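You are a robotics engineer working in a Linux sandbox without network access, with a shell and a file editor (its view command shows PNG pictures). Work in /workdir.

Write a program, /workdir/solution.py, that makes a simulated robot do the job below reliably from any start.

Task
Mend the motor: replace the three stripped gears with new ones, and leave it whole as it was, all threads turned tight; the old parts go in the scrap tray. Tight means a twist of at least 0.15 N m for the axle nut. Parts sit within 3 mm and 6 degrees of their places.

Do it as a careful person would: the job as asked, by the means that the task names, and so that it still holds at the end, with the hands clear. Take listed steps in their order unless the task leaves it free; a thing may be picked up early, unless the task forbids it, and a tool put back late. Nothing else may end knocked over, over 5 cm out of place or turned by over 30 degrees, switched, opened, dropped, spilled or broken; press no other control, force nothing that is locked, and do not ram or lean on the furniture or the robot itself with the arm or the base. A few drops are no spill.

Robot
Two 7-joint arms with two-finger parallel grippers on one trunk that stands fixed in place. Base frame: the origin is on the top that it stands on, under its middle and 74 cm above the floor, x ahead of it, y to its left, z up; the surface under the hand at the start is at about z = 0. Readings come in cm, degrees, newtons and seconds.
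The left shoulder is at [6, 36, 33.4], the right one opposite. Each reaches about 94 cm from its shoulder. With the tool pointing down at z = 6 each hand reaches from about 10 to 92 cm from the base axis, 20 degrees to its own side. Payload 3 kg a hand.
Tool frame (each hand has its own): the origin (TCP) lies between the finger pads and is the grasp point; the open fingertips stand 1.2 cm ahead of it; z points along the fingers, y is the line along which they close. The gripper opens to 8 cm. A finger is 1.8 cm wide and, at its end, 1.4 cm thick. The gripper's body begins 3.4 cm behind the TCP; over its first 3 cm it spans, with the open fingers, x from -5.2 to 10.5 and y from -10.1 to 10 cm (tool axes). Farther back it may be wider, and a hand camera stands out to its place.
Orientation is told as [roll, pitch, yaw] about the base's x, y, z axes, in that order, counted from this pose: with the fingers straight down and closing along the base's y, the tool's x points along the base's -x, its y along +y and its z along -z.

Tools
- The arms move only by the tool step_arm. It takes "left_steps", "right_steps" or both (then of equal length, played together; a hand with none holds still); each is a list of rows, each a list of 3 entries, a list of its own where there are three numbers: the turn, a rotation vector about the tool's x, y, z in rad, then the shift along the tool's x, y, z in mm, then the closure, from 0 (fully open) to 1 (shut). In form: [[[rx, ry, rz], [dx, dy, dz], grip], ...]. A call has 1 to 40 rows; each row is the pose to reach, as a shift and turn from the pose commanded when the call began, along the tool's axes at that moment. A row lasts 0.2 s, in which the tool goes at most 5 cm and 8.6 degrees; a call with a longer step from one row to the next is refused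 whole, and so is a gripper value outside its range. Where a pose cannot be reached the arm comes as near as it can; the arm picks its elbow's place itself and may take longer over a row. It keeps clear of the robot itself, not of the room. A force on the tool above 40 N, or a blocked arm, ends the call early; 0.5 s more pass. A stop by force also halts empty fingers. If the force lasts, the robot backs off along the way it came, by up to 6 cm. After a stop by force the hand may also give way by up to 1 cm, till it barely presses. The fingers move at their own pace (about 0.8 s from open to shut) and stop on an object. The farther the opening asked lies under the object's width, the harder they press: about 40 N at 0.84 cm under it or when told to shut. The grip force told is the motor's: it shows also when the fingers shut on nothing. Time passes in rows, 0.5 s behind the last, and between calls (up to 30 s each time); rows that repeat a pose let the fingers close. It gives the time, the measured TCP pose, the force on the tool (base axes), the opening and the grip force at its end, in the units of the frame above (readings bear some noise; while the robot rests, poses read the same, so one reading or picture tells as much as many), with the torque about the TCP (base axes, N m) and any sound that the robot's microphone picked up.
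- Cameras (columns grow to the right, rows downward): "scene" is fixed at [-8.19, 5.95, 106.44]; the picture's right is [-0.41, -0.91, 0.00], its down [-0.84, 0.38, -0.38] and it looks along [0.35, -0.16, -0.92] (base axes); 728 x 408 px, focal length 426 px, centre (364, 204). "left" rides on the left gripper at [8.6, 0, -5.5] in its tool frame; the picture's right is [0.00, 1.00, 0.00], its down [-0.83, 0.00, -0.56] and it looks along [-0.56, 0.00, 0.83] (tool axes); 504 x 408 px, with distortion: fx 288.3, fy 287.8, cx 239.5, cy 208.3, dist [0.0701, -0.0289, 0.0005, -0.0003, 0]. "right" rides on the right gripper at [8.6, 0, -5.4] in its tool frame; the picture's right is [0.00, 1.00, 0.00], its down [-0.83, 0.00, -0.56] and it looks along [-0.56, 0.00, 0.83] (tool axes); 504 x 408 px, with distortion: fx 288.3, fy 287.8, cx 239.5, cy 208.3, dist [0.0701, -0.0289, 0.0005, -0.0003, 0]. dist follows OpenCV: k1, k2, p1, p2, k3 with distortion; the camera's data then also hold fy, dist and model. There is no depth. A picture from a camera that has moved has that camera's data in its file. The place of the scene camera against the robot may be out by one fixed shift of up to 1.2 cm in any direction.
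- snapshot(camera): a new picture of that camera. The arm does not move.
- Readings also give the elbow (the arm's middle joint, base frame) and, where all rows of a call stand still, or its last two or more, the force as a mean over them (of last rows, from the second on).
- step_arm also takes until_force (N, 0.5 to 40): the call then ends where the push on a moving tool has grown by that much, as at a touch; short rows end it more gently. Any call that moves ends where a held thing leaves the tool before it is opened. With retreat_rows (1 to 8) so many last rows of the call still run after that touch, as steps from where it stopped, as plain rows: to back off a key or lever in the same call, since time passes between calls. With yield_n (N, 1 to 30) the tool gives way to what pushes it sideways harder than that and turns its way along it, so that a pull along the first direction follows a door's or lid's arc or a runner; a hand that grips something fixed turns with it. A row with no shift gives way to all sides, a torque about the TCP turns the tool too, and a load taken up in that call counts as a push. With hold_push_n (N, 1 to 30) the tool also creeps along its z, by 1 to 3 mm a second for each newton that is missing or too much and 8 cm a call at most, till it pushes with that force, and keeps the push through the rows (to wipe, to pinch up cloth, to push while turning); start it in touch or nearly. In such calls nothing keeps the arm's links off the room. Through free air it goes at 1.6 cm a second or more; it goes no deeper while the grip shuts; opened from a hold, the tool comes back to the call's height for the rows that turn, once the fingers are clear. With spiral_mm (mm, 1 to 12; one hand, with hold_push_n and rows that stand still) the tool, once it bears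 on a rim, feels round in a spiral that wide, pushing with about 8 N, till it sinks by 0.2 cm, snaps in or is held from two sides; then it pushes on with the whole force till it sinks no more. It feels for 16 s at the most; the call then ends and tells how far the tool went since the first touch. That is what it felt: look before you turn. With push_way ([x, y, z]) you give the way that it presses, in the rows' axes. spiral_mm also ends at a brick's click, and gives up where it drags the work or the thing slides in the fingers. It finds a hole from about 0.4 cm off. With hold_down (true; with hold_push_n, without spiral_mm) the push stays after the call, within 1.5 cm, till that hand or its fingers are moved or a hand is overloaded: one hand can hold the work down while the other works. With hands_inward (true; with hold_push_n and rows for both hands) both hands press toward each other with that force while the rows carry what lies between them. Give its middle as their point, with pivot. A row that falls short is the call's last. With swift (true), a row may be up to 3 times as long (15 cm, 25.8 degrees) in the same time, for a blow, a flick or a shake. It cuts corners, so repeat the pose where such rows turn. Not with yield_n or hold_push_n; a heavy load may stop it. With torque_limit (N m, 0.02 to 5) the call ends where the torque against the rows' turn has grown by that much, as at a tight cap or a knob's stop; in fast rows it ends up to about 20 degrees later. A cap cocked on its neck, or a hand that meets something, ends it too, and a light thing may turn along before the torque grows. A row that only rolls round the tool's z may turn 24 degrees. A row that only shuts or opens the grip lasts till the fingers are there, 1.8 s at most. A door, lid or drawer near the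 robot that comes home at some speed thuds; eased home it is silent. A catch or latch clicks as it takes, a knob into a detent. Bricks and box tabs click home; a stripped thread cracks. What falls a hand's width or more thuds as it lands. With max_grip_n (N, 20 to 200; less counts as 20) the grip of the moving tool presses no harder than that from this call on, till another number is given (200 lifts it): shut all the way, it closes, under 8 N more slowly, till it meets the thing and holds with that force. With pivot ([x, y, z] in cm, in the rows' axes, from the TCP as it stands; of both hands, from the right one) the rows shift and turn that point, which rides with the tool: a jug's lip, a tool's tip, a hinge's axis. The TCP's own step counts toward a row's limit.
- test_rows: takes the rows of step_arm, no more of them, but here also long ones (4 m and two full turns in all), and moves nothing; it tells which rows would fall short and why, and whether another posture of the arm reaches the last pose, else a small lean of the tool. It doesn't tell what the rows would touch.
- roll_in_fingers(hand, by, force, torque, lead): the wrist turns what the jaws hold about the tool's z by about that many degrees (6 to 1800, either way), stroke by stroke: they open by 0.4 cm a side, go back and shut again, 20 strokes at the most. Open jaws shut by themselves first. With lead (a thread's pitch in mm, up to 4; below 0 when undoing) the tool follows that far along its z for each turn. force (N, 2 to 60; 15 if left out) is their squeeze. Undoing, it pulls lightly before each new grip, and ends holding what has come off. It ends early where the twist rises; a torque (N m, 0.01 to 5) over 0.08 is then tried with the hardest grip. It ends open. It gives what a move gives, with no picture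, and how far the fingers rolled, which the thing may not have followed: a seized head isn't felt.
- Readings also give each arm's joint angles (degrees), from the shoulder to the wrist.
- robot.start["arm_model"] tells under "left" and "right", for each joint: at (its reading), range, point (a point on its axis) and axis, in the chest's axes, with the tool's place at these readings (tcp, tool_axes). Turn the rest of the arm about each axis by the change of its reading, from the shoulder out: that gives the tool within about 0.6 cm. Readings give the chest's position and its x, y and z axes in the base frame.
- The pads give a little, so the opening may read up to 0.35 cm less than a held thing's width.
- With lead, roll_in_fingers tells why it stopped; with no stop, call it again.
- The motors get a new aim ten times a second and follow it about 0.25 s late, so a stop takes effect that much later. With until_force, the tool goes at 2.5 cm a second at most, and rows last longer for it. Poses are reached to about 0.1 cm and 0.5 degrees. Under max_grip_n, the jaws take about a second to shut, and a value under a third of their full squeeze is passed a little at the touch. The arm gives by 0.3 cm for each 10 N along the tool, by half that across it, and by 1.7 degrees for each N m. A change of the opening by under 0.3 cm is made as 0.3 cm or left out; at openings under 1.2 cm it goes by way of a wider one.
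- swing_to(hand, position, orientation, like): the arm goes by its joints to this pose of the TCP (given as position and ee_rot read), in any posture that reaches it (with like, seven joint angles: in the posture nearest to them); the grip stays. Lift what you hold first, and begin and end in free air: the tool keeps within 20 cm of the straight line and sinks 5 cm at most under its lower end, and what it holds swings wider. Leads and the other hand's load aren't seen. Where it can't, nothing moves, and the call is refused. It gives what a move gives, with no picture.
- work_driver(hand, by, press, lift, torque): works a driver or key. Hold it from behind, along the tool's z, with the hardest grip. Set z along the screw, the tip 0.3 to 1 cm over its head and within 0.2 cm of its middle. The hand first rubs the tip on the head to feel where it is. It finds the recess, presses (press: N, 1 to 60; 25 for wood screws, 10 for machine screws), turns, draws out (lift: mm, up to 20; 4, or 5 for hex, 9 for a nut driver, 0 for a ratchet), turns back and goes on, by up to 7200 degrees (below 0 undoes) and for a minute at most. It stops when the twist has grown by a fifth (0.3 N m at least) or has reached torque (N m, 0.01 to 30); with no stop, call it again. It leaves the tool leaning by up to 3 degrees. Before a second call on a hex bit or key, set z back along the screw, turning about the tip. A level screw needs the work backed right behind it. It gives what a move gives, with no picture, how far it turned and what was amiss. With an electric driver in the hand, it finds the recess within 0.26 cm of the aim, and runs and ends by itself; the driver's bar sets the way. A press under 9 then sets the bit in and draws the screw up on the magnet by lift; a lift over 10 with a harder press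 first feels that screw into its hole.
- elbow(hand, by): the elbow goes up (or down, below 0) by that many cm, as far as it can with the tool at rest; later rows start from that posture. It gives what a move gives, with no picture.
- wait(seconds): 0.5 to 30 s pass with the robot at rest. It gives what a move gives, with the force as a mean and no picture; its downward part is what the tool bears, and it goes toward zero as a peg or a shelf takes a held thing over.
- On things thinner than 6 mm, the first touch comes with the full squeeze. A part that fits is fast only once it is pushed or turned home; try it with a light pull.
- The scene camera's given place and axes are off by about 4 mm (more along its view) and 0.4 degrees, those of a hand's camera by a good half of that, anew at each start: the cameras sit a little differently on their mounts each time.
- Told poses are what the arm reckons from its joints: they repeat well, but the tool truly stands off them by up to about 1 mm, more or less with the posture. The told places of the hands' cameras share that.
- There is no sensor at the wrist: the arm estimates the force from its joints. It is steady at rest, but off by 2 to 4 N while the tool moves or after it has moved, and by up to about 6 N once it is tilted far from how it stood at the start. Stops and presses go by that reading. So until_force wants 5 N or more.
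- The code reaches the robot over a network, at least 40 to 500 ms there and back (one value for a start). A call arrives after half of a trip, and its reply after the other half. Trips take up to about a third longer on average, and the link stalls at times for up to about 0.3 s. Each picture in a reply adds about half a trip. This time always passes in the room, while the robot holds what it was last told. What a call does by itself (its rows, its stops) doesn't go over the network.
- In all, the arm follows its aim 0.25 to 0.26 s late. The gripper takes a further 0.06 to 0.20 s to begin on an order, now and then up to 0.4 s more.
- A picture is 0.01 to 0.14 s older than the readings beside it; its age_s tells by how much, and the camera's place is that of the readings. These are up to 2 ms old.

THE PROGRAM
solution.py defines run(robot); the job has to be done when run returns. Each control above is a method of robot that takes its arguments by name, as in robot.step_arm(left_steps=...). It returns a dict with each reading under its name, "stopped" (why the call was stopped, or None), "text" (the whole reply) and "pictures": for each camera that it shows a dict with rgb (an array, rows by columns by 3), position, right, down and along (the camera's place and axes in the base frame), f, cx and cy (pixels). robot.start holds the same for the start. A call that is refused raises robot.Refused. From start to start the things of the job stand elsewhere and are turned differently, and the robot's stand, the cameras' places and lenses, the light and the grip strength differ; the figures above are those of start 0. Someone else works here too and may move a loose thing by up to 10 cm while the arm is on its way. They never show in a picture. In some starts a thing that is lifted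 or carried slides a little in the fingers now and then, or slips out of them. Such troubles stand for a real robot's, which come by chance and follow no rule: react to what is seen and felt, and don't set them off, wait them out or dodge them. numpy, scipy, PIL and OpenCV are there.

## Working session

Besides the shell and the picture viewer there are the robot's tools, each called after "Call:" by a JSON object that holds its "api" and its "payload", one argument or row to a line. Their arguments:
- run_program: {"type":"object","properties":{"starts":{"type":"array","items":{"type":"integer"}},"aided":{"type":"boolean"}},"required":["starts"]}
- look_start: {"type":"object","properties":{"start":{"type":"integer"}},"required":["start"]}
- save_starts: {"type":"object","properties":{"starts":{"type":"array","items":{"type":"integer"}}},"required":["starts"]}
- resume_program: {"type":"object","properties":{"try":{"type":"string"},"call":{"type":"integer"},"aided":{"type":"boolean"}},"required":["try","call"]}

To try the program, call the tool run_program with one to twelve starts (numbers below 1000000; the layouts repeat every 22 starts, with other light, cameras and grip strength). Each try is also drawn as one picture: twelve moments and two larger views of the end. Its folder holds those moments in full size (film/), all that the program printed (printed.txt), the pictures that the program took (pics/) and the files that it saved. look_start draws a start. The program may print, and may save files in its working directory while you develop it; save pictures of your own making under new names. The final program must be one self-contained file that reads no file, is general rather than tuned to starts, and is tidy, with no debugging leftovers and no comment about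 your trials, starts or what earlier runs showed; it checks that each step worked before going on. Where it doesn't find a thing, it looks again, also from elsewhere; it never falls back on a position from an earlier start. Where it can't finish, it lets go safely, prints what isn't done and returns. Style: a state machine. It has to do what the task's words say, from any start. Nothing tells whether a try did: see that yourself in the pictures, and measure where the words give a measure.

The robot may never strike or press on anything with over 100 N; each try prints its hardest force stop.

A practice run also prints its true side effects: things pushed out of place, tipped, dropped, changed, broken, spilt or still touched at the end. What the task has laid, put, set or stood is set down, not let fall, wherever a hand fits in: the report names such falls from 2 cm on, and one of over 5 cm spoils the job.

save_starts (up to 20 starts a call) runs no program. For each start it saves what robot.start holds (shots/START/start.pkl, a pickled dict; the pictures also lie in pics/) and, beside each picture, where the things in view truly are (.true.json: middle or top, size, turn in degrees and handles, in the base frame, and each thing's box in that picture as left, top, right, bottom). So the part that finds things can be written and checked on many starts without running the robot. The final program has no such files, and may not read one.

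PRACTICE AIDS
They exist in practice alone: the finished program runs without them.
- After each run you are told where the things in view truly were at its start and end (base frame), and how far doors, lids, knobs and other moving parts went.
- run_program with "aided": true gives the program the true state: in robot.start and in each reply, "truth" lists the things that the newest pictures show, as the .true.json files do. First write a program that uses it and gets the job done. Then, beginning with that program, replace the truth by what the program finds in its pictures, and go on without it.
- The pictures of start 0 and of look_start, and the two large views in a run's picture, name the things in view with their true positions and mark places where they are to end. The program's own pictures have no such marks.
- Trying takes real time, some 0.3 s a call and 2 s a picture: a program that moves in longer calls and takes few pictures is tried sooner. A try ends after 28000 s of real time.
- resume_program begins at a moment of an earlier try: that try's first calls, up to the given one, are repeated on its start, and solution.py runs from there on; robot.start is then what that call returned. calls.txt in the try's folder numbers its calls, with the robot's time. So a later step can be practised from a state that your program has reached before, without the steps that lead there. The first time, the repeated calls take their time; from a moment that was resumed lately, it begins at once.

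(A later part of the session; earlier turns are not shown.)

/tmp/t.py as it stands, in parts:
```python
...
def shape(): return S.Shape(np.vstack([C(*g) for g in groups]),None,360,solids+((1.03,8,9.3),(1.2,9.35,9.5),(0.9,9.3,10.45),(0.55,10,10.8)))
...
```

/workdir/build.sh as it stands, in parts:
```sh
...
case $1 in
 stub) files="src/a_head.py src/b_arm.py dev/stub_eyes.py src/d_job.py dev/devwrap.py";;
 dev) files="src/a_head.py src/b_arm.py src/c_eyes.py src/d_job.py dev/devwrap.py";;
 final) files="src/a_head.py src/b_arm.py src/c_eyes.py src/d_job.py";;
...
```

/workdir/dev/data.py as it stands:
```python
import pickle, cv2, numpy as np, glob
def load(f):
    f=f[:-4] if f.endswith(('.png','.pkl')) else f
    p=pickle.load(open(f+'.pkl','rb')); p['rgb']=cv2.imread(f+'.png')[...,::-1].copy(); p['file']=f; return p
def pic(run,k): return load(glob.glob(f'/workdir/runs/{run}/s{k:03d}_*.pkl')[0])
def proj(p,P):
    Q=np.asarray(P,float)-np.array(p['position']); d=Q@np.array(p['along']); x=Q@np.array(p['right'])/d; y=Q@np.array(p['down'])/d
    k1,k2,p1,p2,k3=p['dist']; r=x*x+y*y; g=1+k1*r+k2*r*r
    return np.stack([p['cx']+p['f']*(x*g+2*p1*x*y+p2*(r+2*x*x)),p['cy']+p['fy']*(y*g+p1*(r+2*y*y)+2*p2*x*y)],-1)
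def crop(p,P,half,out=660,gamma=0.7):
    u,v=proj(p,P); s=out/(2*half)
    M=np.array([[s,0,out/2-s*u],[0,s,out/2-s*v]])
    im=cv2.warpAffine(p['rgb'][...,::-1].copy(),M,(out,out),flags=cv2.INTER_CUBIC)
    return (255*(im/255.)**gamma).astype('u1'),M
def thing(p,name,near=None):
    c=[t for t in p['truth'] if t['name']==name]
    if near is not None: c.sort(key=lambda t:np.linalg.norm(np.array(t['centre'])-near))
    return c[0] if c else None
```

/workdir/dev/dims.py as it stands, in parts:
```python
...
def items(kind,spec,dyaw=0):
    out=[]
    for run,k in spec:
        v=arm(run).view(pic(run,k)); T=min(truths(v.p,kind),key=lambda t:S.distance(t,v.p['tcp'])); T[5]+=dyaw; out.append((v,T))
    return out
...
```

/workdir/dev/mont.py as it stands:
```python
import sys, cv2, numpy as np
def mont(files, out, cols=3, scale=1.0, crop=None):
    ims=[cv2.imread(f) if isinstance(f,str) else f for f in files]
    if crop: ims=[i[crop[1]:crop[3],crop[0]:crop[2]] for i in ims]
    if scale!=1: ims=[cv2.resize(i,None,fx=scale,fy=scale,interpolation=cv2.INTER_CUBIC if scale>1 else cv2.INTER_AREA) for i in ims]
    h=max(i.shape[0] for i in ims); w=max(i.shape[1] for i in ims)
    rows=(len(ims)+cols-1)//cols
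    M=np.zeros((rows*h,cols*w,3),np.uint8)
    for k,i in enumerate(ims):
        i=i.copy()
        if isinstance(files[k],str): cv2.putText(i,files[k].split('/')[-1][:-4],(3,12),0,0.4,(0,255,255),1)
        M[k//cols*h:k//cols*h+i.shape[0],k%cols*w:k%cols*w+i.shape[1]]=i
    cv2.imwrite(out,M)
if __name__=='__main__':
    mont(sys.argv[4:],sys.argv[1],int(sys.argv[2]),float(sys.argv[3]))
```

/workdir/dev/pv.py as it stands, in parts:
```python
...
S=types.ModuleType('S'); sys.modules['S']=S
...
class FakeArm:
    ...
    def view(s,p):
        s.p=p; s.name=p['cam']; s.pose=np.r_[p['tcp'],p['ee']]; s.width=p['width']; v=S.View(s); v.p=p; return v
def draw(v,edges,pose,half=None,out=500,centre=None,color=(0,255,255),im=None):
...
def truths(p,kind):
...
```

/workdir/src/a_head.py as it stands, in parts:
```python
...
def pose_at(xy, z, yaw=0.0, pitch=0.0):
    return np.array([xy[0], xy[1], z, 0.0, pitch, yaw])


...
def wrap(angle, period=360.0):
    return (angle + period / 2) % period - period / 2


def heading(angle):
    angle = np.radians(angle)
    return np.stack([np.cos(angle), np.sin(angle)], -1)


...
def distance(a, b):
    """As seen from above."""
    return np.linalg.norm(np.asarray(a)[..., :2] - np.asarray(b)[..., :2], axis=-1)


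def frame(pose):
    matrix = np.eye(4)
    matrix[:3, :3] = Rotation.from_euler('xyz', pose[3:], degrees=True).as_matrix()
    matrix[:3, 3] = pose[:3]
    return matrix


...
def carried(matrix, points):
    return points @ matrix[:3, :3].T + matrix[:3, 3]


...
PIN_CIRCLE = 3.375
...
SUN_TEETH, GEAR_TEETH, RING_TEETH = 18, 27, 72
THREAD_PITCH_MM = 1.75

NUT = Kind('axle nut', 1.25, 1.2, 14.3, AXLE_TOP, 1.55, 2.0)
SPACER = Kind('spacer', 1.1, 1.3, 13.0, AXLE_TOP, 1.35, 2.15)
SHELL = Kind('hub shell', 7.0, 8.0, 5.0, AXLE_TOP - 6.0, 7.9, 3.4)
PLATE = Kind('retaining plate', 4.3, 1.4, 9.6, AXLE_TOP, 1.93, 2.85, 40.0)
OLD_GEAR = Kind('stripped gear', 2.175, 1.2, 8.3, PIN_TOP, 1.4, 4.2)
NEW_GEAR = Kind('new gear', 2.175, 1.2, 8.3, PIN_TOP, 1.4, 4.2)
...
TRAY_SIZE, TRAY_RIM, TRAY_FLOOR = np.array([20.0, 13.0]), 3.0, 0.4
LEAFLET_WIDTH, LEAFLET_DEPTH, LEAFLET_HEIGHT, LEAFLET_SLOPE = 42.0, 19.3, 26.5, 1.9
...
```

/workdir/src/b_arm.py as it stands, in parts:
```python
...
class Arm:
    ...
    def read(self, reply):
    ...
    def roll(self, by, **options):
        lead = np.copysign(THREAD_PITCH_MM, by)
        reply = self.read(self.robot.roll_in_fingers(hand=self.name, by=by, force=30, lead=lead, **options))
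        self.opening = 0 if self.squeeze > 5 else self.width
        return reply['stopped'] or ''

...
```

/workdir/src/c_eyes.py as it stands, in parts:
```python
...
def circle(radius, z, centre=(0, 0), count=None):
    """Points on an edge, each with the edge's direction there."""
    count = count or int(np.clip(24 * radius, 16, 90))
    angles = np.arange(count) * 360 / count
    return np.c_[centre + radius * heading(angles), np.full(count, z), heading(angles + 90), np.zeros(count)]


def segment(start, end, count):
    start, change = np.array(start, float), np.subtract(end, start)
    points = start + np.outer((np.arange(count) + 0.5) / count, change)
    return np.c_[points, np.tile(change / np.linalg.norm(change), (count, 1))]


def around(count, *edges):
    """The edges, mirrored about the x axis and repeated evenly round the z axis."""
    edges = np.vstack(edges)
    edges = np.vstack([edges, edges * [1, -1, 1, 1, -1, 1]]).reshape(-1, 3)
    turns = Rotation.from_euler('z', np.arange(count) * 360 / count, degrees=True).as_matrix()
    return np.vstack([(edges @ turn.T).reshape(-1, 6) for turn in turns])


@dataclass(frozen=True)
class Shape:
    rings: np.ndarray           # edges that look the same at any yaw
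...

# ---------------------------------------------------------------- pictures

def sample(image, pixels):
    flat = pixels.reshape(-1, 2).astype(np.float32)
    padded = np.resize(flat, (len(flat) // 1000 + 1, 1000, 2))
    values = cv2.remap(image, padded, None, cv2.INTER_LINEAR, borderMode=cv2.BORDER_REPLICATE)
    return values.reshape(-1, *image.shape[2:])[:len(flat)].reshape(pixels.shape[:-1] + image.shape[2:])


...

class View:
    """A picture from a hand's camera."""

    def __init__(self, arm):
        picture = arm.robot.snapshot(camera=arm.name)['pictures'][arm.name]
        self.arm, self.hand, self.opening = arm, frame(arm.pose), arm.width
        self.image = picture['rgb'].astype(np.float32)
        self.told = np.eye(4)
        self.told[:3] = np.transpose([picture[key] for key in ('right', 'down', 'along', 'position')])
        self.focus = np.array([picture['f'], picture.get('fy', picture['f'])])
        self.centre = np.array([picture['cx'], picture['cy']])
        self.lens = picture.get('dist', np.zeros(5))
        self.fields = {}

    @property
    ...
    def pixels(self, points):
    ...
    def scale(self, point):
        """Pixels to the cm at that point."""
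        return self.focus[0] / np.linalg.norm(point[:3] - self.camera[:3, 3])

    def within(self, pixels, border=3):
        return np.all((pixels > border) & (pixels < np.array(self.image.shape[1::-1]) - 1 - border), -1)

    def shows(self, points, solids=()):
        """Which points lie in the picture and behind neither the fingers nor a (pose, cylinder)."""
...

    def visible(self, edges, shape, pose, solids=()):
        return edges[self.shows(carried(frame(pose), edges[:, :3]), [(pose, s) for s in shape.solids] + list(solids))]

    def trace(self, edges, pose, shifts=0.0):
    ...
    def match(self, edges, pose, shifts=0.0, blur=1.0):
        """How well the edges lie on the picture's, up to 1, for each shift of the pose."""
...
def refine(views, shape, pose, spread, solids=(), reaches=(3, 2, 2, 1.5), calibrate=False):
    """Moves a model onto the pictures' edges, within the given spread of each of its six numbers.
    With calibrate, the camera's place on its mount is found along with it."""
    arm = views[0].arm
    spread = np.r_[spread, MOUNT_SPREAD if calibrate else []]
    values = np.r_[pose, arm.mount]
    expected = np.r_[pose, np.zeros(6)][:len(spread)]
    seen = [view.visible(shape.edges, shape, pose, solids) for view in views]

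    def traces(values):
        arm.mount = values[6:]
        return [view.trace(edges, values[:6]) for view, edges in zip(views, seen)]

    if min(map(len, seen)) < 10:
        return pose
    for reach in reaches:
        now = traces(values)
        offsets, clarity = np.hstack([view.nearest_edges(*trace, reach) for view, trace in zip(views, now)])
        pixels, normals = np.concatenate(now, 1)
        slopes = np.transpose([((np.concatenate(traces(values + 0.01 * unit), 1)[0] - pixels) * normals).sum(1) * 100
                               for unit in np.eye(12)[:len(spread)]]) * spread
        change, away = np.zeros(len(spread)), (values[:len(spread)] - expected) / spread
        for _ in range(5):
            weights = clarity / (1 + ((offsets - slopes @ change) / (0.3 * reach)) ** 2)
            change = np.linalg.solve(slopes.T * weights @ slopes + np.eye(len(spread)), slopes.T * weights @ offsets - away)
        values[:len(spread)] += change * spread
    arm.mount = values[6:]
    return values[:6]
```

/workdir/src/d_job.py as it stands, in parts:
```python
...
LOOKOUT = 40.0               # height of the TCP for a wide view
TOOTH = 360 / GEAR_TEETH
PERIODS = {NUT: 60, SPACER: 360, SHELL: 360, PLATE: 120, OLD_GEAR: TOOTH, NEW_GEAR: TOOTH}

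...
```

View /workdir/v/a.png

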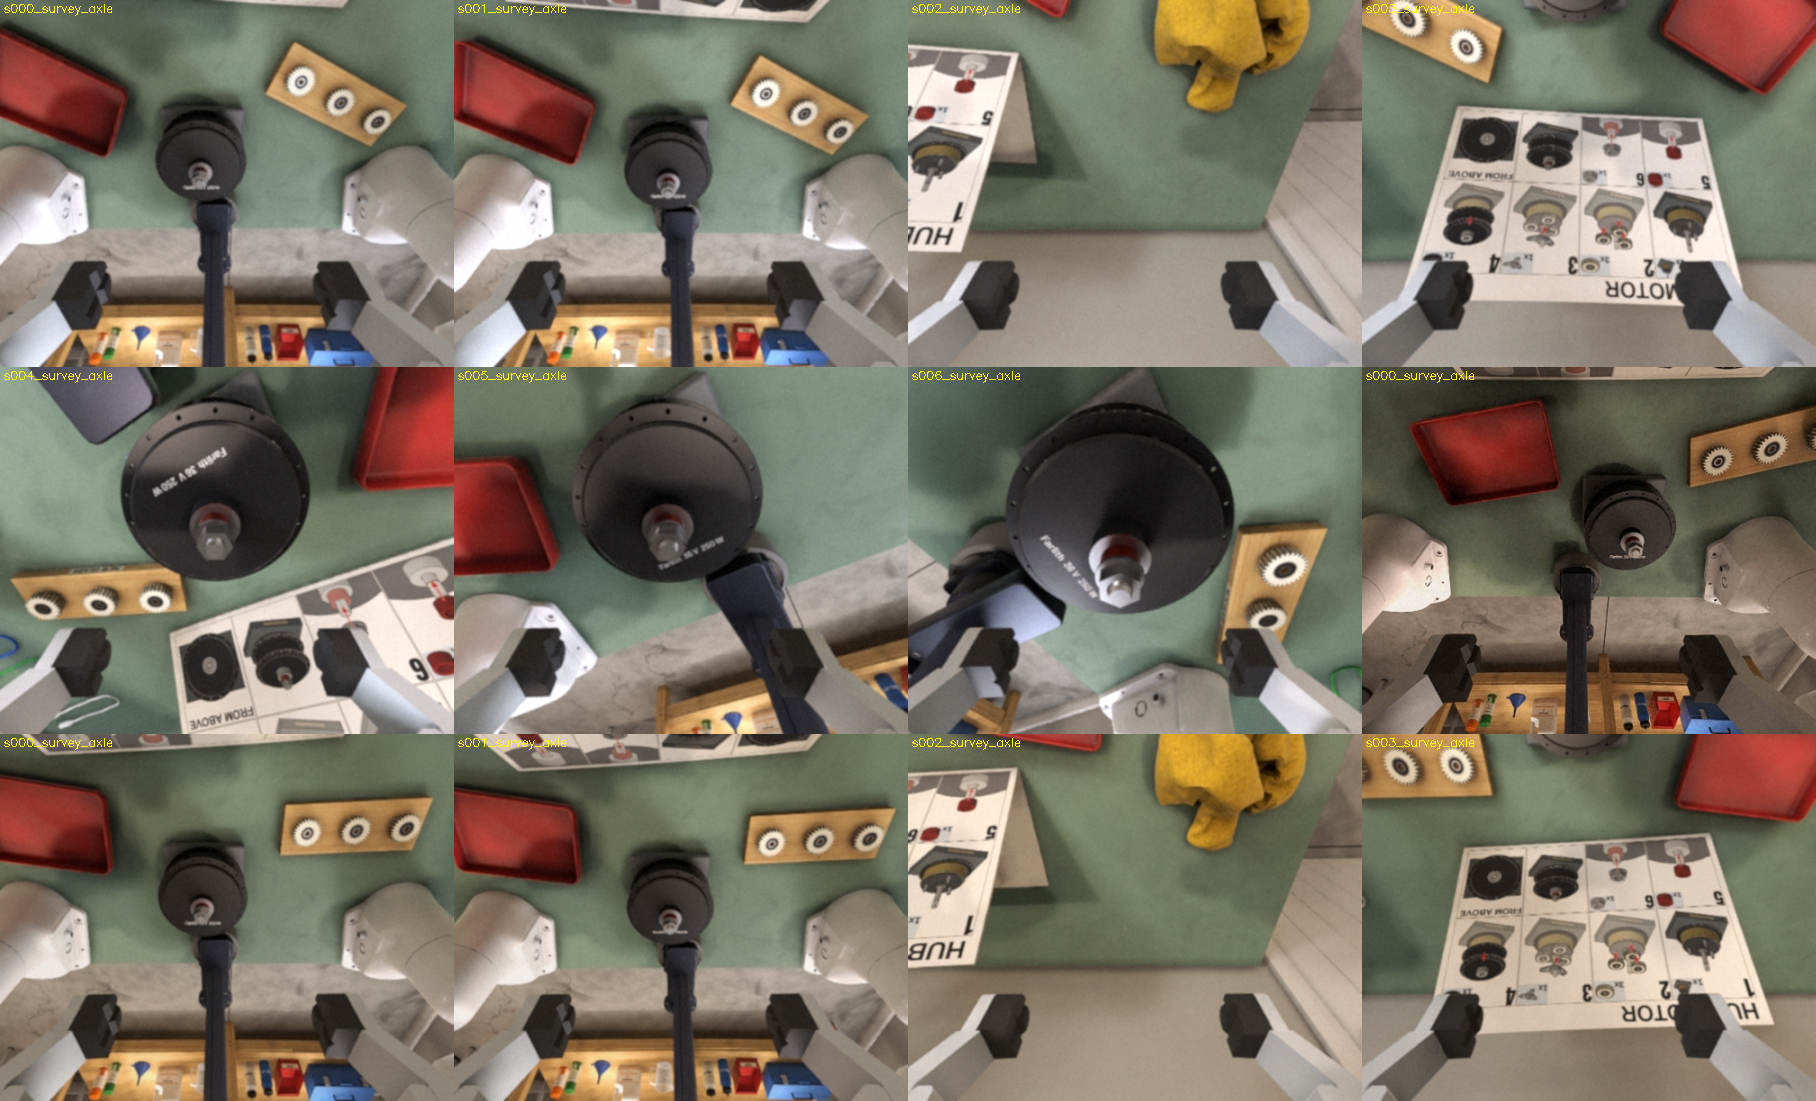

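View /workdir/v/b.png

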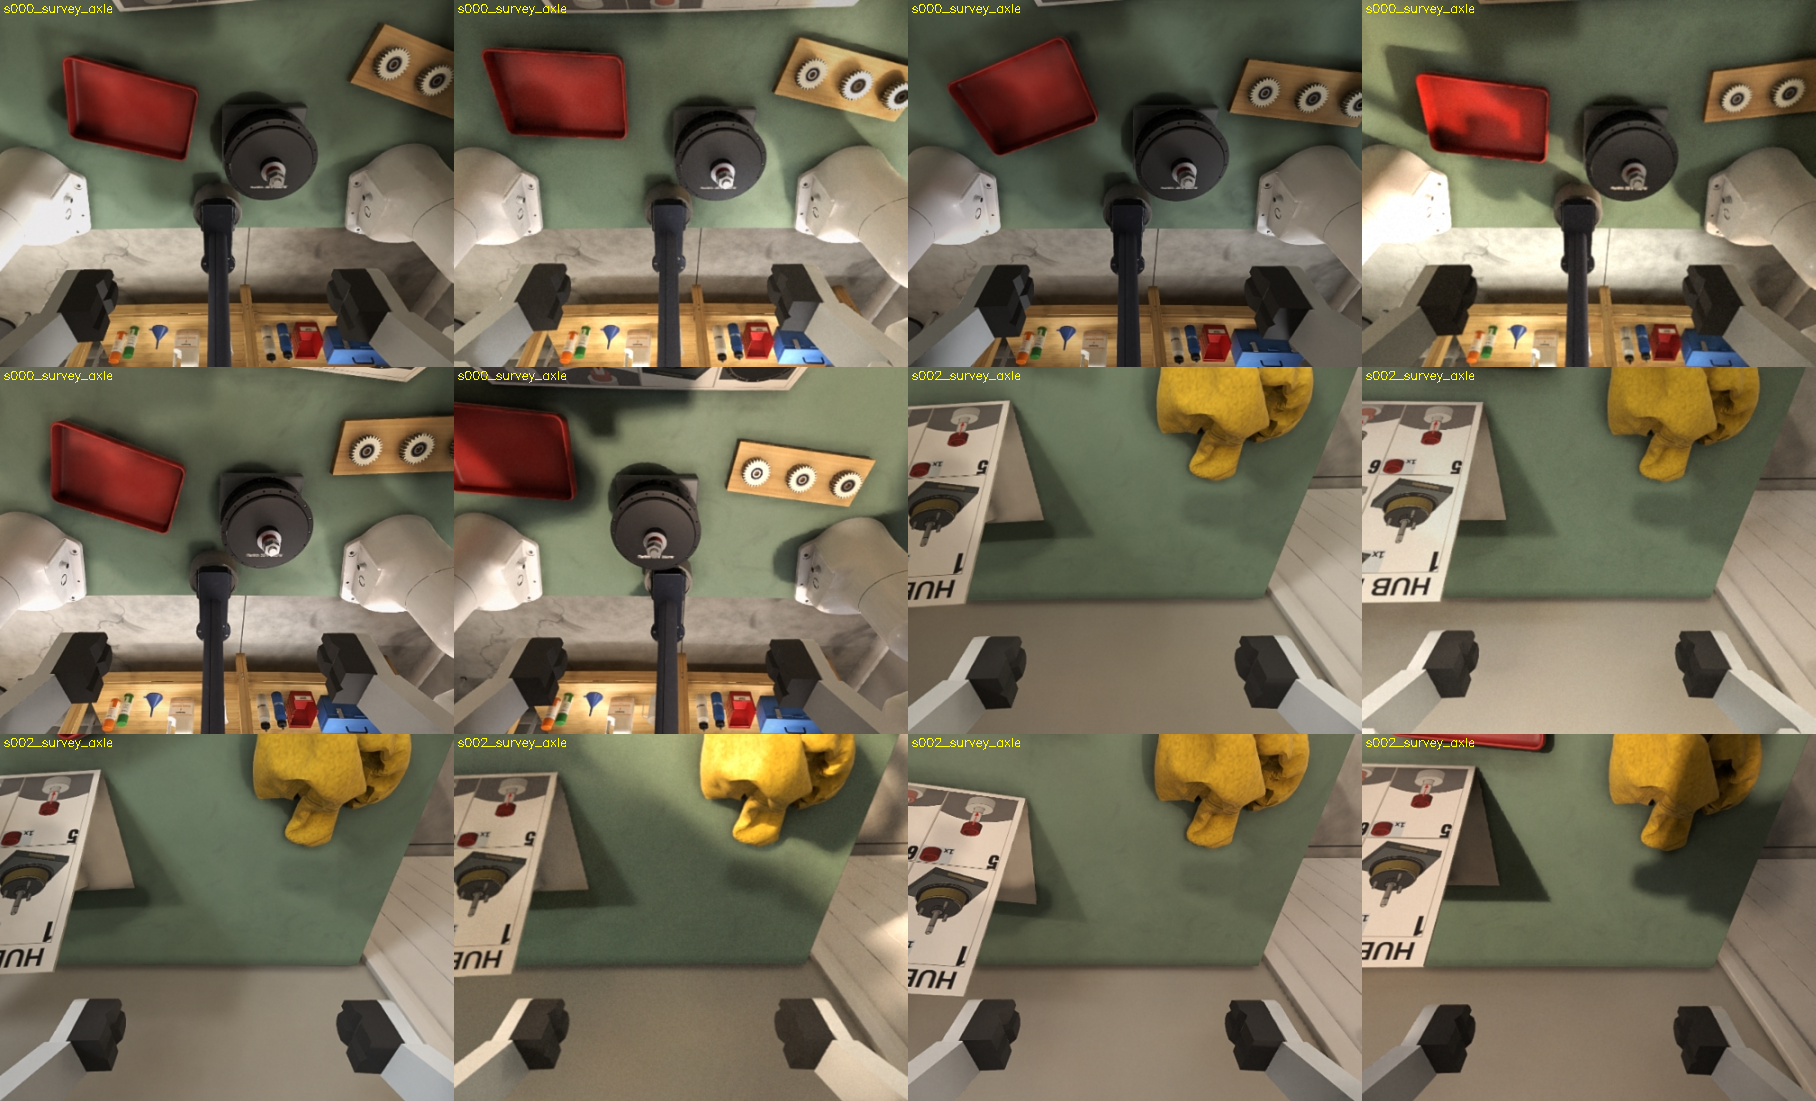

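```bash
cd /workdir && cat > dev/col.py <<'E'
import sys; sys.path.insert(0,'dev')
from pv import *
import collections
R=collections.defaultdict(list)
RING={'axle nut':(S.NUT,.82),'spacer':(S.SPACER,.87),'shell':(S.SHELL,4),'plate':(S.PLATE,1.05),'old':(S.OLD_GEAR,1.5),'new':(S.NEW_GEAR,1.5)}
for f in sorted(glob.glob('runs/02[123]_*/s*.pkl')):
    p=load(f); v=FakeArm().view(p)
    if not p['truth']: continue
    def add(n,P):
        P=P[v.shows(P)]
        if len(P)>5:
            c=np.median(S.sample(v.image,v.pixels(P)),0)+3; R[n].append([np.log(c[0]/c[1]),np.log(c[2]/c[1]),c.mean()])
    sh=truths(p,S.SHELL)
    for n,(k,r) in RING.items():
        for T in truths(p,k):
            if v.scale(T)<10 and n in('axle nut','spacer','plate'): continue
            if T[2]>3 and n not in ('shell',) and S.distance(T,p['tcp'])>1: continue
            if n in('plate','old','spacer') and 'survey' in f: continue
            add(n,T[:3]+S.circle(r,k.height if n!='shell' else 6.5)[:,:3])
    t=thing(p,'scrap tray')
    if t and 'survey' in f: add('tray',np.r_[t['centre'][:2],0]+S.circle(4,.4)[:,:3])
    if 's002' in f:
        for d in ([8,0],[18,5],[20,-8]): add('table',np.r_[np.array(p['tcp'][:2])+d,0]+S.circle(1,0)[:,:3])
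for n,c in R.items(): print(n,len(c)); print(np.percentile(c,[0,5,50,95,100],axis=0).T)
E
python dev/col.py; python - <<'E'
import sys; sys.path.insert(0,'/workdir/dev')
from data import *
for r in ['022_start100','022_start104','022_start120']:
  for k in (1,2,3):
    for t in pic(r,k)['truth']:
        if t['name'] in('scrap tray','hub motor leaflet') or k==2: print(r,k,{a:b for a,b in t.items() if a not in('box',)})
E
```

```text
shell 147
[[ 0.    0.05  0.1   0.15  0.17]
 [-0.21 -0.13 -0.08  0.02  0.04]
 [19.02 25.09 44.51 73.42 82.57]]
new 370
[[ -0.07   0.     0.09   0.16   0.27]
 [ -0.46  -0.27  -0.16  -0.04   0.04]
 [ 11.53  67.62 177.6  248.68 257.24]]
tray 50
[[  0.85   0.86   1.14   1.36   1.54]
 [ -0.42  -0.3   -0.19  -0.13  -0.11]
 [ 49.41  59.47  80.38 108.24 123.4 ]]
table 57
[[ -0.12  -0.11  -0.08  -0.02  -0.01]
 [ -0.32  -0.29  -0.24  -0.17  -0.17]
 [ 51.89  52.19 100.09 123.6  140.86]]
axle nut 91
[[ -0.09   0.     0.09   0.17   0.42]
 [ -0.3   -0.21  -0.13  -0.02   0.02]
 [ 47.08  52.43  90.31 146.32 195.56]]
spacer 54
[[  0.05   0.08   1.14   1.52   1.58]
 [ -0.78  -0.74  -0.41  -0.07  -0.01]
 [ 21.38  22.65  50.19 103.99 119.68]]
plate 26
[[  0.05   0.06   0.07   0.11   0.13]
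 [ -0.12  -0.12  -0.09  -0.03  -0.02]
 [ 46.78  50.47 146.92 179.43 182.67]]
old 44
[[  0.14   0.25   0.41   0.47   0.48]
 [ -0.79  -0.76  -0.63  -0.22  -0.11]
 [ 25.11  51.27  96.67 123.22 151.56]]
022_start100 1 {'name': 'hub motor leaflet', 'centre': [45.1, 2.6, 13.3], 'size': [42.0, 19.3, 26.5], 'yaw': -93.0, 'tilt': 0, 'foot_top_z': [0.0, 26.5]}
022_start100 2 {'name': 'planet gear', 'centre': [25.3, -13.2, 2.9], 'size': [4.3, 4.3, 1.2], 'yaw': -115.0, 'tilt': 0, 'foot_top_z': [2.3, 3.5]}
022_start100 2 {'name': 'planet gear', 'centre': [22.1, -20.0, 2.9], 'size': [4.3, 4.3, 1.2], 'yaw': -84.0, 'tilt': 0, 'foot_top_z': [2.3, 3.5]}
022_start100 2 {'name': 'planet gear', 'centre': [18.9, -26.7, 2.9], 'size': [4.3, 4.3, 1.2], 'yaw': -53.0, 'tilt': 0, 'foot_top_z': [2.3, 3.5]}
022_start100 2 {'name': 'hub shell', 'centre': [15.0, 2.0, 9.0], 'size': [13.9, 13.9, 8.0], 'yaw': -90.0, 'tilt': 0, 'foot_top_z': [5.0, 13.0]}
022_start100 2 {'name': 'axle nut', 'centre': [15.0, 2.0, 14.9], 'size': [2.5, 2.5, 1.2], 'yaw': -90.0, 'tilt': 0, 'foot_top_z': [14.3, 15.5]}
022_start100 2 {'name': 'mot scrap', 'top': [22.1, 25.6, 0.4], 'size': [19.4, 12.4], 'yaw': -116.0}
022_start100 2 {'name': 'yellow t-shirt', 'centre': [33.1, 54.1, 3.5], 'corners': [[24.5, 49.0, 5.9], [32.9, 44.4, 3.1], [45.5, 55.2, 0.3], [36.1, 65.6, 0.3]], 'top_z': 10.2, 'own_corners': [[27.1, 51.7, 0.1], [32.2, 56.4, 0.1], [43.9, 53.1, 0.1], [35.6, 50.2, 0.1]], 'lies_open': 0.17, 'neck': [34.7, 51.9, 7.6]}
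022_start100 3 {'name': 'hub motor leaflet', 'centre': [45.1, 2.6, 13.3], 'size': [42.0, 19.3, 26.5], 'yaw': -93.0, 'tilt': 0, 'foot_top_z': [0.0, 26.5]}
022_start104 1 {'name': 'hub motor leaflet', 'centre': [45.3, -7.9, 13.3], 'size': [42.0, 19.3, 26.5], 'yaw': -86.0, 'tilt': 0, 'foot_top_z': [0.0, 26.5]}
022_start104 2 {'name': 'planet gear', 'centre': [23.4, -20.8, 2.9], 'size': [4.3, 4.3, 1.2], 'yaw': -97.0, 'tilt': 0, 'foot_top_z': [2.3, 3.5]}
022_start104 2 {'name': 'planet gear', 'centre': [22.4, -28.3, 2.9], 'size': [4.3, 4.3, 1.2], 'yaw': -66.0, 'tilt': 0, 'foot_top_z': [2.3, 3.5]}
022_start104 2 {'name': 'planet gear', 'centre': [21.5, -35.7, 2.9], 'size': [4.3, 4.3, 1.2], 'yaw': -35.0, 'tilt': 0, 'foot_top_z': [2.3, 3.5]}
022_start104 2 {'name': 'hub shell', 'centre': [15.0, -8.0, 9.0], 'size': [13.9, 13.9, 8.0], 'yaw': -90.0, 'tilt': 0, 'foot_top_z': [5.0, 13.0]}
022_start104 2 {'name': 'axle nut', 'centre': [15.0, -8.0, 14.9], 'size': [2.5, 2.5, 1.2], 'yaw': -90.0, 'tilt': 0, 'foot_top_z': [14.3, 15.5]}
022_start104 2 {'name': 'mot scrap', 'top': [21.7, 16.3, 0.4], 'size': [19.4, 12.4], 'yaw': -70.0}
022_start104 2 {'name': 'yellow t-shirt', 'centre': [33.1, 44.1, 3.5], 'corners': [[24.5, 39.0, 5.9], [32.9, 34.4, 3.1], [45.5, 45.2, 0.3], [36.1, 55.6, 0.3]], 'top_z': 10.2, 'own_corners': [[27.1, 41.7, 0.1], [32.2, 46.4, 0.1], [43.9, 43.1, 0.1], [35.6, 40.2, 0.1]], 'lies_open': 0.17, 'neck': [34.7, 41.9, 7.6]}
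022_start104 3 {'name': 'hub motor leaflet', 'centre': [45.3, -7.9, 13.3], 'size': [42.0, 19.3, 26.5], 'yaw': -86.0, 'tilt': 0, 'foot_top_z': [0.0, 26.5]}
022_start120 1 {'name': 'hub motor leaflet', 'centre': [43.3, 12.2, 13.3], 'size': [42.0, 19.3, 26.5], 'yaw': -90.0, 'tilt': 0, 'foot_top_z': [0.0, 26.5]}
022_start120 1 {'name': 'scrap tray', 'centre': [25.0, 32.9, 1.5], 'size': [20.0, 13.0, 3.0], 'yaw': -92.0, 'tilt': 0, 'foot_top_z': [0.0, 3.0]}
022_start120 2 {'name': 'planet gear', 'centre': [20.5, -3.2, 2.9], 'size': [4.3, 4.3, 1.2], 'yaw': -80.0, 'tilt': 0, 'foot_top_z': [2.3, 3.5]}
022_start120 2 {'name': 'planet gear', 'centre': [21.8, -10.6, 2.9], 'size': [4.3, 4.3, 1.2], 'yaw': -49.0, 'tilt': 0, 'foot_top_z': [2.3, 3.5]}
022_start120 2 {'name': 'planet gear', 'centre': [23.2, -18.0, 2.9], 'size': [4.3, 4.3, 1.2], 'yaw': -18.0, 'tilt': 0, 'foot_top_z': [2.3, 3.5]}
022_start120 2 {'name': 'hub shell', 'centre': [15.0, 12.0, 9.0], 'size': [13.9, 13.9, 8.0], 'yaw': -90.0, 'tilt': 0, 'foot_top_z': [5.0, 13.0]}
022_start120 2 {'name': 'axle spacer', 'centre': [15.0, 12.0, 13.6], 'size': [2.2, 2.2, 1.3], 'yaw': -90.0, 'tilt': 0, 'foot_top_z': [13.0, 14.3]}
022_start120 2 {'name': 'axle nut', 'centre': [15.0, 12.0, 14.9], 'size': [2.5, 2.5, 1.2], 'yaw': -90.0, 'tilt': 0, 'foot_top_z': [14.3, 15.5]}
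022_start120 2 {'name': 'mot scrap', 'top': [25.0, 32.9, 0.4], 'size': [19.4, 12.4], 'yaw': -92.0}
022_start120 2 {'name': 'yellow lead', 'centre': [38.2, -37.6, 0.3], 'corners': [[36.1, -44.9, 0.6], [40.1, -44.9, 0.6], [39.7, -31.7, 0.2], [37.0, -31.4, 0.2]], 'top_z': 0.6}
022_start120 2 {'name': 'white lead', 'centre': [45.9, -36.0, 0.3], 'corners': [[44.2, -30.0, 0.2], [43.9, -43.4, 0.6], [47.9, -43.4, 0.6], [47.1, -29.8, 0.2]], 'top_z': 0.6}
022_start120 2 {'name': 'green lead', 'centre': [30.3, -37.5, 0.3], 'corners': [[28.6, -31.5, 0.2], [28.3, -44.9, 0.6], [32.3, -44.9, 0.6], [31.5, -31.3, 0.2]], 'top_z': 0.6}
022_start120 2 {'name': 'white plug', 'centre': [43.9, -45.6, 0.6], 'size': [1.1, 1.1, 4.8], 'yaw': 0.0, 'tilt': 90, 'foot_top_z': [0.0, 1.1]}
022_start120 2 {'name': 'blue lead', 'centre': [22.6, -37.6, 0.3], 'corners': [[21.2, -31.8, 0.2], [20.5, -44.9, 0.6], [24.5, -44.9, 0.6], [24.1, -31.6, 0.2]], 'top_z': 0.6}
022_start120 2 {'name': 'yellow plug', 'centre': [40.1, -47.1, 0.6], 'size': [1.1, 1.1, 4.8], 'yaw': 0.0, 'tilt': 90, 'foot_top_z': [0.0, 1.1]}
022_start120 2 {'name': 'yellow plug', 'centre': [36.1, -47.1, 0.6], 'size': [1.1, 1.1, 4.8], 'yaw': 0.0, 'tilt': 90, 'foot_top_z': [0.0, 1.1]}
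022_start120 2 {'name': 'white plug', 'centre': [47.9, -45.6, 0.6], 'size': [1.1, 1.1, 4.8], 'yaw': 0.0, 'tilt': 90, 'foot_top_z': [0.0, 1.1]}
022_start120 3 {'name': 'hub motor leaflet', 'centre': [43.3, 12.2, 13.3], 'size': [42.0, 19.3, 26.5], 'yaw': -90.0, 'tilt': 0, 'foot_top_z': [0.0, 26.5]}
022_start120 3 {'name': 'scrap tray', 'centre': [25.0, 32.9, 1.5], 'size': [20.0, 13.0, 3.0], 'yaw': -92.0, 'tilt': 0, 'foot_top_z': [0.0, 3.0]}
```

```bash
cd /workdir && python dev/mont.py v/a.png 6 0.64 $(ls runs/023_start120/s*.png | head -36 | grep -v -e s001 -e s004 -e s005 -e s006 -e s019 -e s028) ; ls runs/023_start120/s*.png | tail -16
```

```text
runs/023_start120/s045_fit_new.png
runs/023_start120/s046_reach_for_loose_part_retaining.png
runs/023_start120/s047_recover_retaining.png
runs/023_start120/s048_fit_retaining.png
runs/023_start120/s049_fit_retaining.png
runs/023_start120/s050_reach_for_loose_part_hub.png
runs/023_start120/s051_lift_hub.png
runs/023_start120/s052_fit_hub.png
runs/023_start120/s053_fit_hub.png
runs/023_start120/s054_reach_for_loose_part_spacer.png
runs/023_start120/s055_lift_spacer.png
runs/023_start120/s056_fit_spacer.png
runs/023_start120/s057_fit_spacer.png
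runs/023_start120/s058_reach_for_loose_part_axle.png
runs/023_start120/s059_recover_axle.png
runs/023_start120/s060_search_axle.png
```

View /workdir/v/a.png

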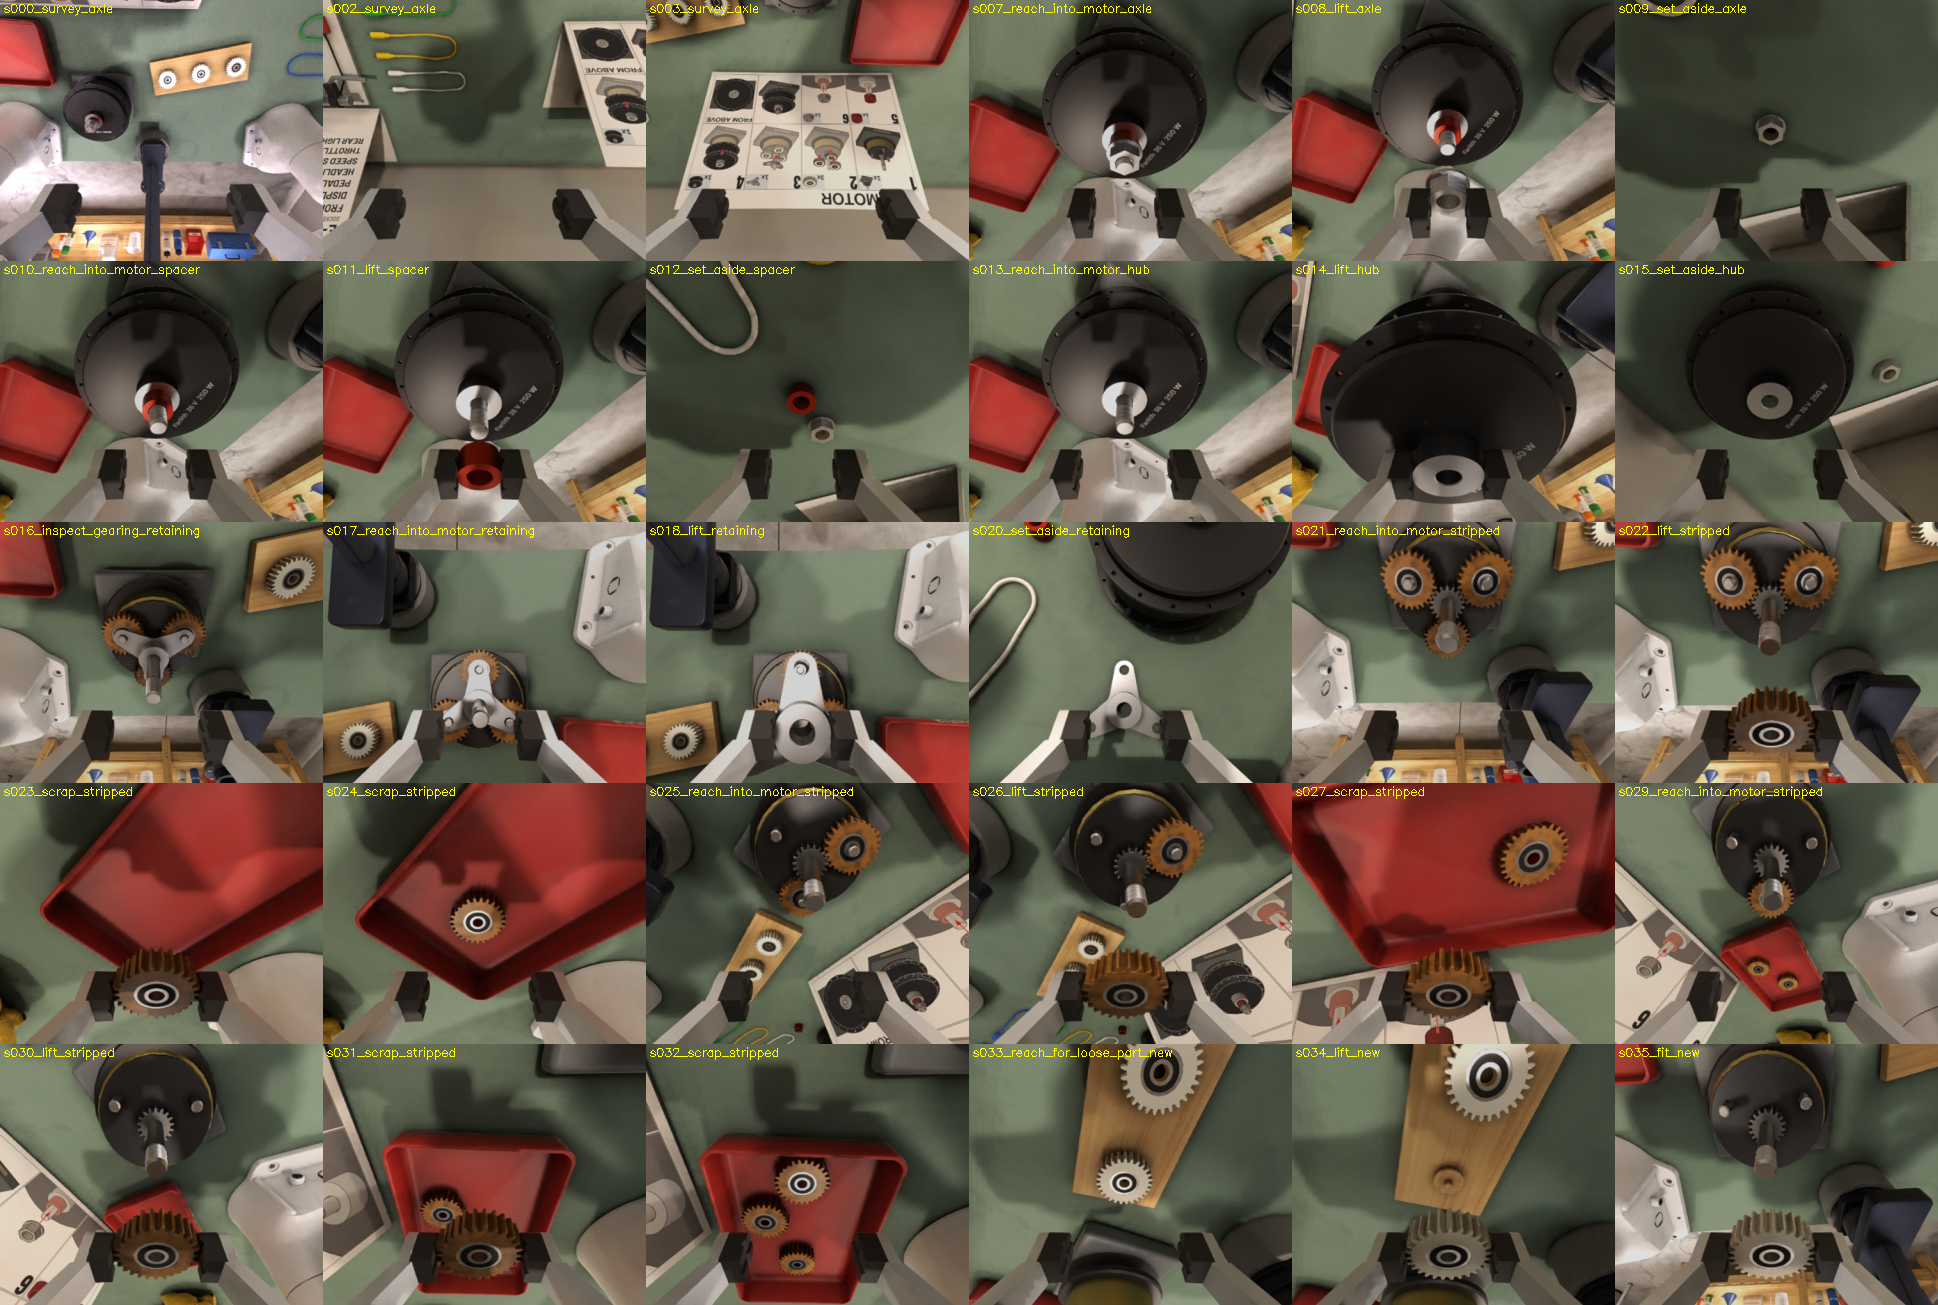

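```bash
cd /workdir && python - <<'E'
s=open('src/c_eyes.py').read()
a=s.index('@dataclass(frozen=True)\nclass Shape'); b=s.index('# ---------------------------------------------------------------- pictures')
s=s[:a]+'''def rectangle(corners, count):
    return np.vstack([segment(a, b, count) for a, b in zip(corners, np.roll(corners, 1, 0))])


def bore_and_teeth():
    rings = [circle(radius, 1.2, count=24) for radius in (0.4, 0.61, 0.93, 1.1)]
    return [*rings, around(GEAR_TEETH, segment([1.88, 0.13, 1.2], [2.15, 0.06, 1.2], 2))]


def shell_rims():
    return [circle(6.94, 5.52), circle(6.11, 6.27), circle(5.91, 6.53), circle(1.71, 8.0),
            around(18, circle(0.15, 5.52, (6.56, 0), 8)[:4])]


class Shape:
    """What a thing looks like: its edges, the colour of a face, and the cylinders that hide edges."""

    def __init__(self, edges, period, colour, face, solids=()):
        self.edges, self.period, self.colour, self.face, self.solids = np.vstack(edges), period, colour, face[:, :3], solids
        self.radius = distance(self.edges, [0, 0]).max()


SHELL_SOLIDS = ((6.05, 0, 6.25), (6.85, 5.25, 5.4), (1.62, 6, 7.9))
HEX_CORNER, HEX_FLAT = np.array([1.12, 0]), 0.97 * heading(30)
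SHAPES = {
    NUT: Shape([circle(0.63, 1.2, count=24), circle(1.25, 0.23),
                around(6, segment([*HEX_CORNER, 1.2], [*HEX_FLAT, 1.2], 3), segment([*HEX_CORNER, 0.26], [*HEX_CORNER, 1.2], 2),
                       segment([*HEX_CORNER, 0.26], [*HEX_FLAT, 0.26], 2))],
               60, 'grey', circle(0.8, 1.2, count=8), [(0.88, 0, 1.12)]),
    SPACER: Shape([circle(1.09, 1.3), circle(0.65, 1.3, count=24), circle(1.09, 0)],
                  0, 'red', circle(0.87, 1.3, count=8), [(1.07, 0, 1.22)]),
    SHELL: Shape([*shell_rims(), circle(0.62, 8.0)], 20, 'grey', circle(4, 6.5, count=8), SHELL_SOLIDS),
    PLATE: Shape([circle(1.45, 1.4), circle(0.65, 1.4, count=24),
                  around(3, circle(0.89, 0.27, (PIN_CIRCLE, 0), 20)[:5], circle(0.45, 0.27, (PIN_CIRCLE, 0), 12)[:6],
                         segment([1.1, 1.31, 0.27], [3.45, 0.89, 0.27], 8))],
                 120, 'grey', circle(1.05, 1.4, count=8), [(1.43, 0, 1.32)]),
    OLD_GEAR: Shape(bore_and_teeth(), TOOTH, 'orange', circle(1.5, 1.2, count=8), [(1.8, 0, 1.12)]),
    NEW_GEAR: Shape(bore_and_teeth(), TOOTH, 'grey', circle(1.5, 1.2, count=8), [(1.8, 0, 1.12)])}
CLOSED_MOTOR = Shape([*shell_rims(), circle(1.07, 8.0), circle(1.25, 9.45)], 20, 'grey', circle(4, 6.5, count=8),
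                     SHELL_SOLIDS + ((1.03, 8, 9.3), (1.2, 9.35, 9.42), (0.9, 9.3, 10.45), (0.55, 10, 10.8)))
CORNERS = np.array([[1, 1], [1, -1], [-1, -1], [-1, 1]])
TRAY = Shape([rectangle(np.c_[CORNERS * TRAY_SIZE / 2, np.full(4, TRAY_RIM)], 20)], 180, 'red', circle(6, 2.5, count=16))
LEAFLET = Shape([rectangle([[x, y * LEAFLET_WIDTH / 2, LEAFLET_SLOPE * x]
                            for x, y in (CORNERS + [1, 0]) * [LEAFLET_HEIGHT / LEAFLET_SLOPE / 2, 1]], 20)],
                360, 'grey', segment([3, -18, 3 * LEAFLET_SLOPE], [3, 18, 3 * LEAFLET_SLOPE], 8))


'''+s[b:]
s=s.replace('''class View:
''','''def colour_maps(image):
    """Where the picture shows each of the colours that tell the things apart."""
    red, green, blue = np.moveaxis(np.log(cv2.GaussianBlur(image, (0, 0), 0.8) + 3), -1, 0)
    warmth, greenness = red - green, green - (red + blue) / 2
    table = (greenness > 0.085) & (warmth < 0.07)
    maps = {'table': table, 'red': warmth > 0.6, 'orange': (warmth > 0.22) & (warmth < 0.7),
            'grey': ~table & (abs(warmth - 0.08) < 0.2)}
    return {name: where.astype(np.float32) for name, where in maps.items()}


class View:
''').replace('''        self.fields = {}
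''','''        self.colours, self.fields = colour_maps(self.image), {}
''').replace('''    def visible(self, edges, shape, pose, solids=()):
        return edges[self.shows(carried(frame(pose), edges[:, :3]), [(pose, s) for s in shape.solids] + list(solids))]
''','''    def visible(self, shape, pose, solids=()):
        own = [(pose, solid) for solid in shape.solids]
        return shape.edges[self.shows(carried(frame(pose), shape.edges[:, :3]), own + list(solids))]

    def coloured(self, colour, points):
        pixels = self.pixels(points)
        return sample(self.colours[colour], pixels) * self.within(pixels)
''').replace("view.visible(shape.edges, shape, pose, solids)","view.visible(shape, pose, solids)")
s+='''

def square_grid(reach, step):
    steps = step * np.arange(-(reach // step), reach // step + 1)
    return np.stack(np.meshgrid(steps, steps), -1).reshape(-1, 2)


def likeness(view, shape, pose, solids=()):
    """How well the model lies on the picture, up to 1."""
    edges = view.visible(shape, pose, solids)
    return view.match(edges, pose) * min(1.0, 2 * len(edges) / len(shape.edges)) if len(edges) else 0.0


def candidates(view, shape, guess, reach, turn, blur):
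    """Poses at the guess's height where the shape's colour and blurred edges are, the best first."""
    shifts = square_grid(reach, blur / view.scale(guess))
    shifts = np.c_[shifts, np.zeros(len(shifts))][:, None]
    shifts = shifts[view.coloured(shape.colour, carried(frame(guess), shape.face) + shifts).mean(1) > 0.45]
    if not len(shifts):
        return []
    edges = shape.edges[np.linspace(0, len(shape.edges) - 1, 64).astype(int)]
    poses = [guess + [0, 0, 0, 0, 0, by] for by in np.arange(-turn, turn + 0.1, 4.5)]
    scores = np.array([view.match(edges, pose, shifts, blur) for pose in poses])
    found, best = [], scores.max(0)
    while len(found) < 6 and best.max() > 0.1:
        k = best.argmax()
        found.append(poses[scores[:, k].argmax()] + np.r_[shifts[k, 0], 0, 0, 0])
        best[distance(shifts[:, 0], shifts[k, 0]) < 0.3 * shape.radius] = 0
    return found


def locate(view, shape, guess, reach, solids=(), turn=180.0, spread=(1, 1, 0.005, 0.05, 0.05, 3)):
    """The (likeness, pose) of what looks like the shape within reach of a guess, the best first."""
    size = shape.radius * view.scale(guess)
    blur, turn = max(1.2, round(size / 25, 1)), min(turn, shape.period / 2)
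    found = []
    for pose in candidates(view, shape, guess, reach, turn, blur):
        pose = refine([view], shape, pose, spread, solids, reaches=(2 * blur, blur + 1))
        if 0 < shape.period <= 20:
            edges = view.visible(shape, pose, solids)
            turned = [pose + [0, 0, 0, 0, 0, by] for by in np.arange(-turn, turn, np.degrees(1 / size))]
            pose = max(turned, key=lambda option: view.match(edges, option))
        pose = refine([view], shape, pose, spread, solids, reaches=(2, 1.5))
        found.append((likeness(view, shape, pose, solids), pose))
    return sorted(found, key=lambda entry: -entry[0])
'''
open('src/c_eyes.py','w').write(s)
h=open('src/a_head.py').read()
h=h.replace("THREAD_PITCH_MM = 1.75","TOOTH = 360 / GEAR_TEETH\nTHREAD_PITCH_MM = 1.75")
open('src/a_head.py','w').write(h)
E
cat > dev/t1.py <<'E'
import sys,time; sys.path.insert(0,'dev')
from pv import *
ims=[]
for run in sorted(glob.glob('runs/022_*')):
    run=run[5:]; a=FakeArm(); t=time.time()
    v=a.view(pic(run,0)); T=truths(v.p,S.SHELL)[0]
    f=S.locate(v,S.CLOSED_MOTOR,S.pose_at([22,0],5),28); m=f[0][1]; o=f"{run[-3:]} motor {[round(float(x[0]),2) for x in f[:2]]} {(m-T)[:2]}"
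    a=FakeArm(); v=a.view(pic(run,1)); 
    f=S.locate(v,S.TRAY,S.pose_at(m[:2]+[8,0],0),35); tr=thing(pic(run,2),'mot scrap') 
    o+=f" tray {[round(float(x[0]),2) for x in f[:2]]} {f[0][1][:2]-tr['top'][:2]} {S.wrap(f[0][1][5]-tr['yaw'],180):.1f}"; ims.append(draw(v,S.TRAY.edges,f[0][1],out=300))
    f=S.locate(v,S.SHAPES[S.NEW_GEAR],S.pose_at(m[:2]+[8,0],2.3),38); G=truths(pic(run,2),S.NEW_GEAR)
    o+=f" gears {[(round(float(x[0]),2),round(float(min(S.distance(x[1],g) for g in G)),1)) for x in f[:5]]}"
    v=a.view(pic(run,3)); L=thing(v.p,'hub motor leaflet'); L=S.pose_at(np.array(L['centre'][:2])-9.65*S.heading(L['yaw']+90),0,L['yaw']+90)
    f=S.locate(v,S.LEAFLET,S.pose_at(m[:2]+[20,0],0),12,turn=25); o+=f" leaf {[round(float(x[0]),2) for x in f[:2]]} {(f[0][1]-L)[[0,1,5]]}"; ims.append(draw(v,S.LEAFLET.edges,f[0][1],out=300))
    print(o,round(time.time()-t,1))
mont(ims,'v/a.png',6)
E
python dev/t1.py
```

```text
100 motor [0.48, 0.24] [0.23 0.47] tray [0.87, 0.54] [0.25 0.31] -0.3 gears [(0.26, 24.7), (0.2, 25.5), (0.17, 28.7), (0.0, 32.2), (0.0, 32.2)] leaf [0.74, 0.27] [-0.21  0.   -0.24] 7.0
101 motor [0.57, 0.22] [ 0.17 -0.16] tray [0.86, 0.43] [0.15 0.31] 0.3 gears [(0.29, 34.8), (0.28, 32.5), (0.28, 27.2), (0.26, 33.9), (0.25, 38.1)] leaf [0.61, 0.26] [ 0.23  0.47 -0.22] 6.3Traceback (most recent call last):
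  File "/workdir/dev/t1.py", line 10, in <module>
    o+=f" tray {[round(float(x[0]),2) for x in f[:2]]} {f[0][1][:2]-tr['top'][:2]} {S.wrap(f[0][1][5]-tr['yaw'],180):.1f}"; ims.append(draw(v,S.TRAY.edges,f[0][1],out=300))
                                                                    ~~^^^^^^^
TypeError: 'NoneType' object is not subscriptable
```

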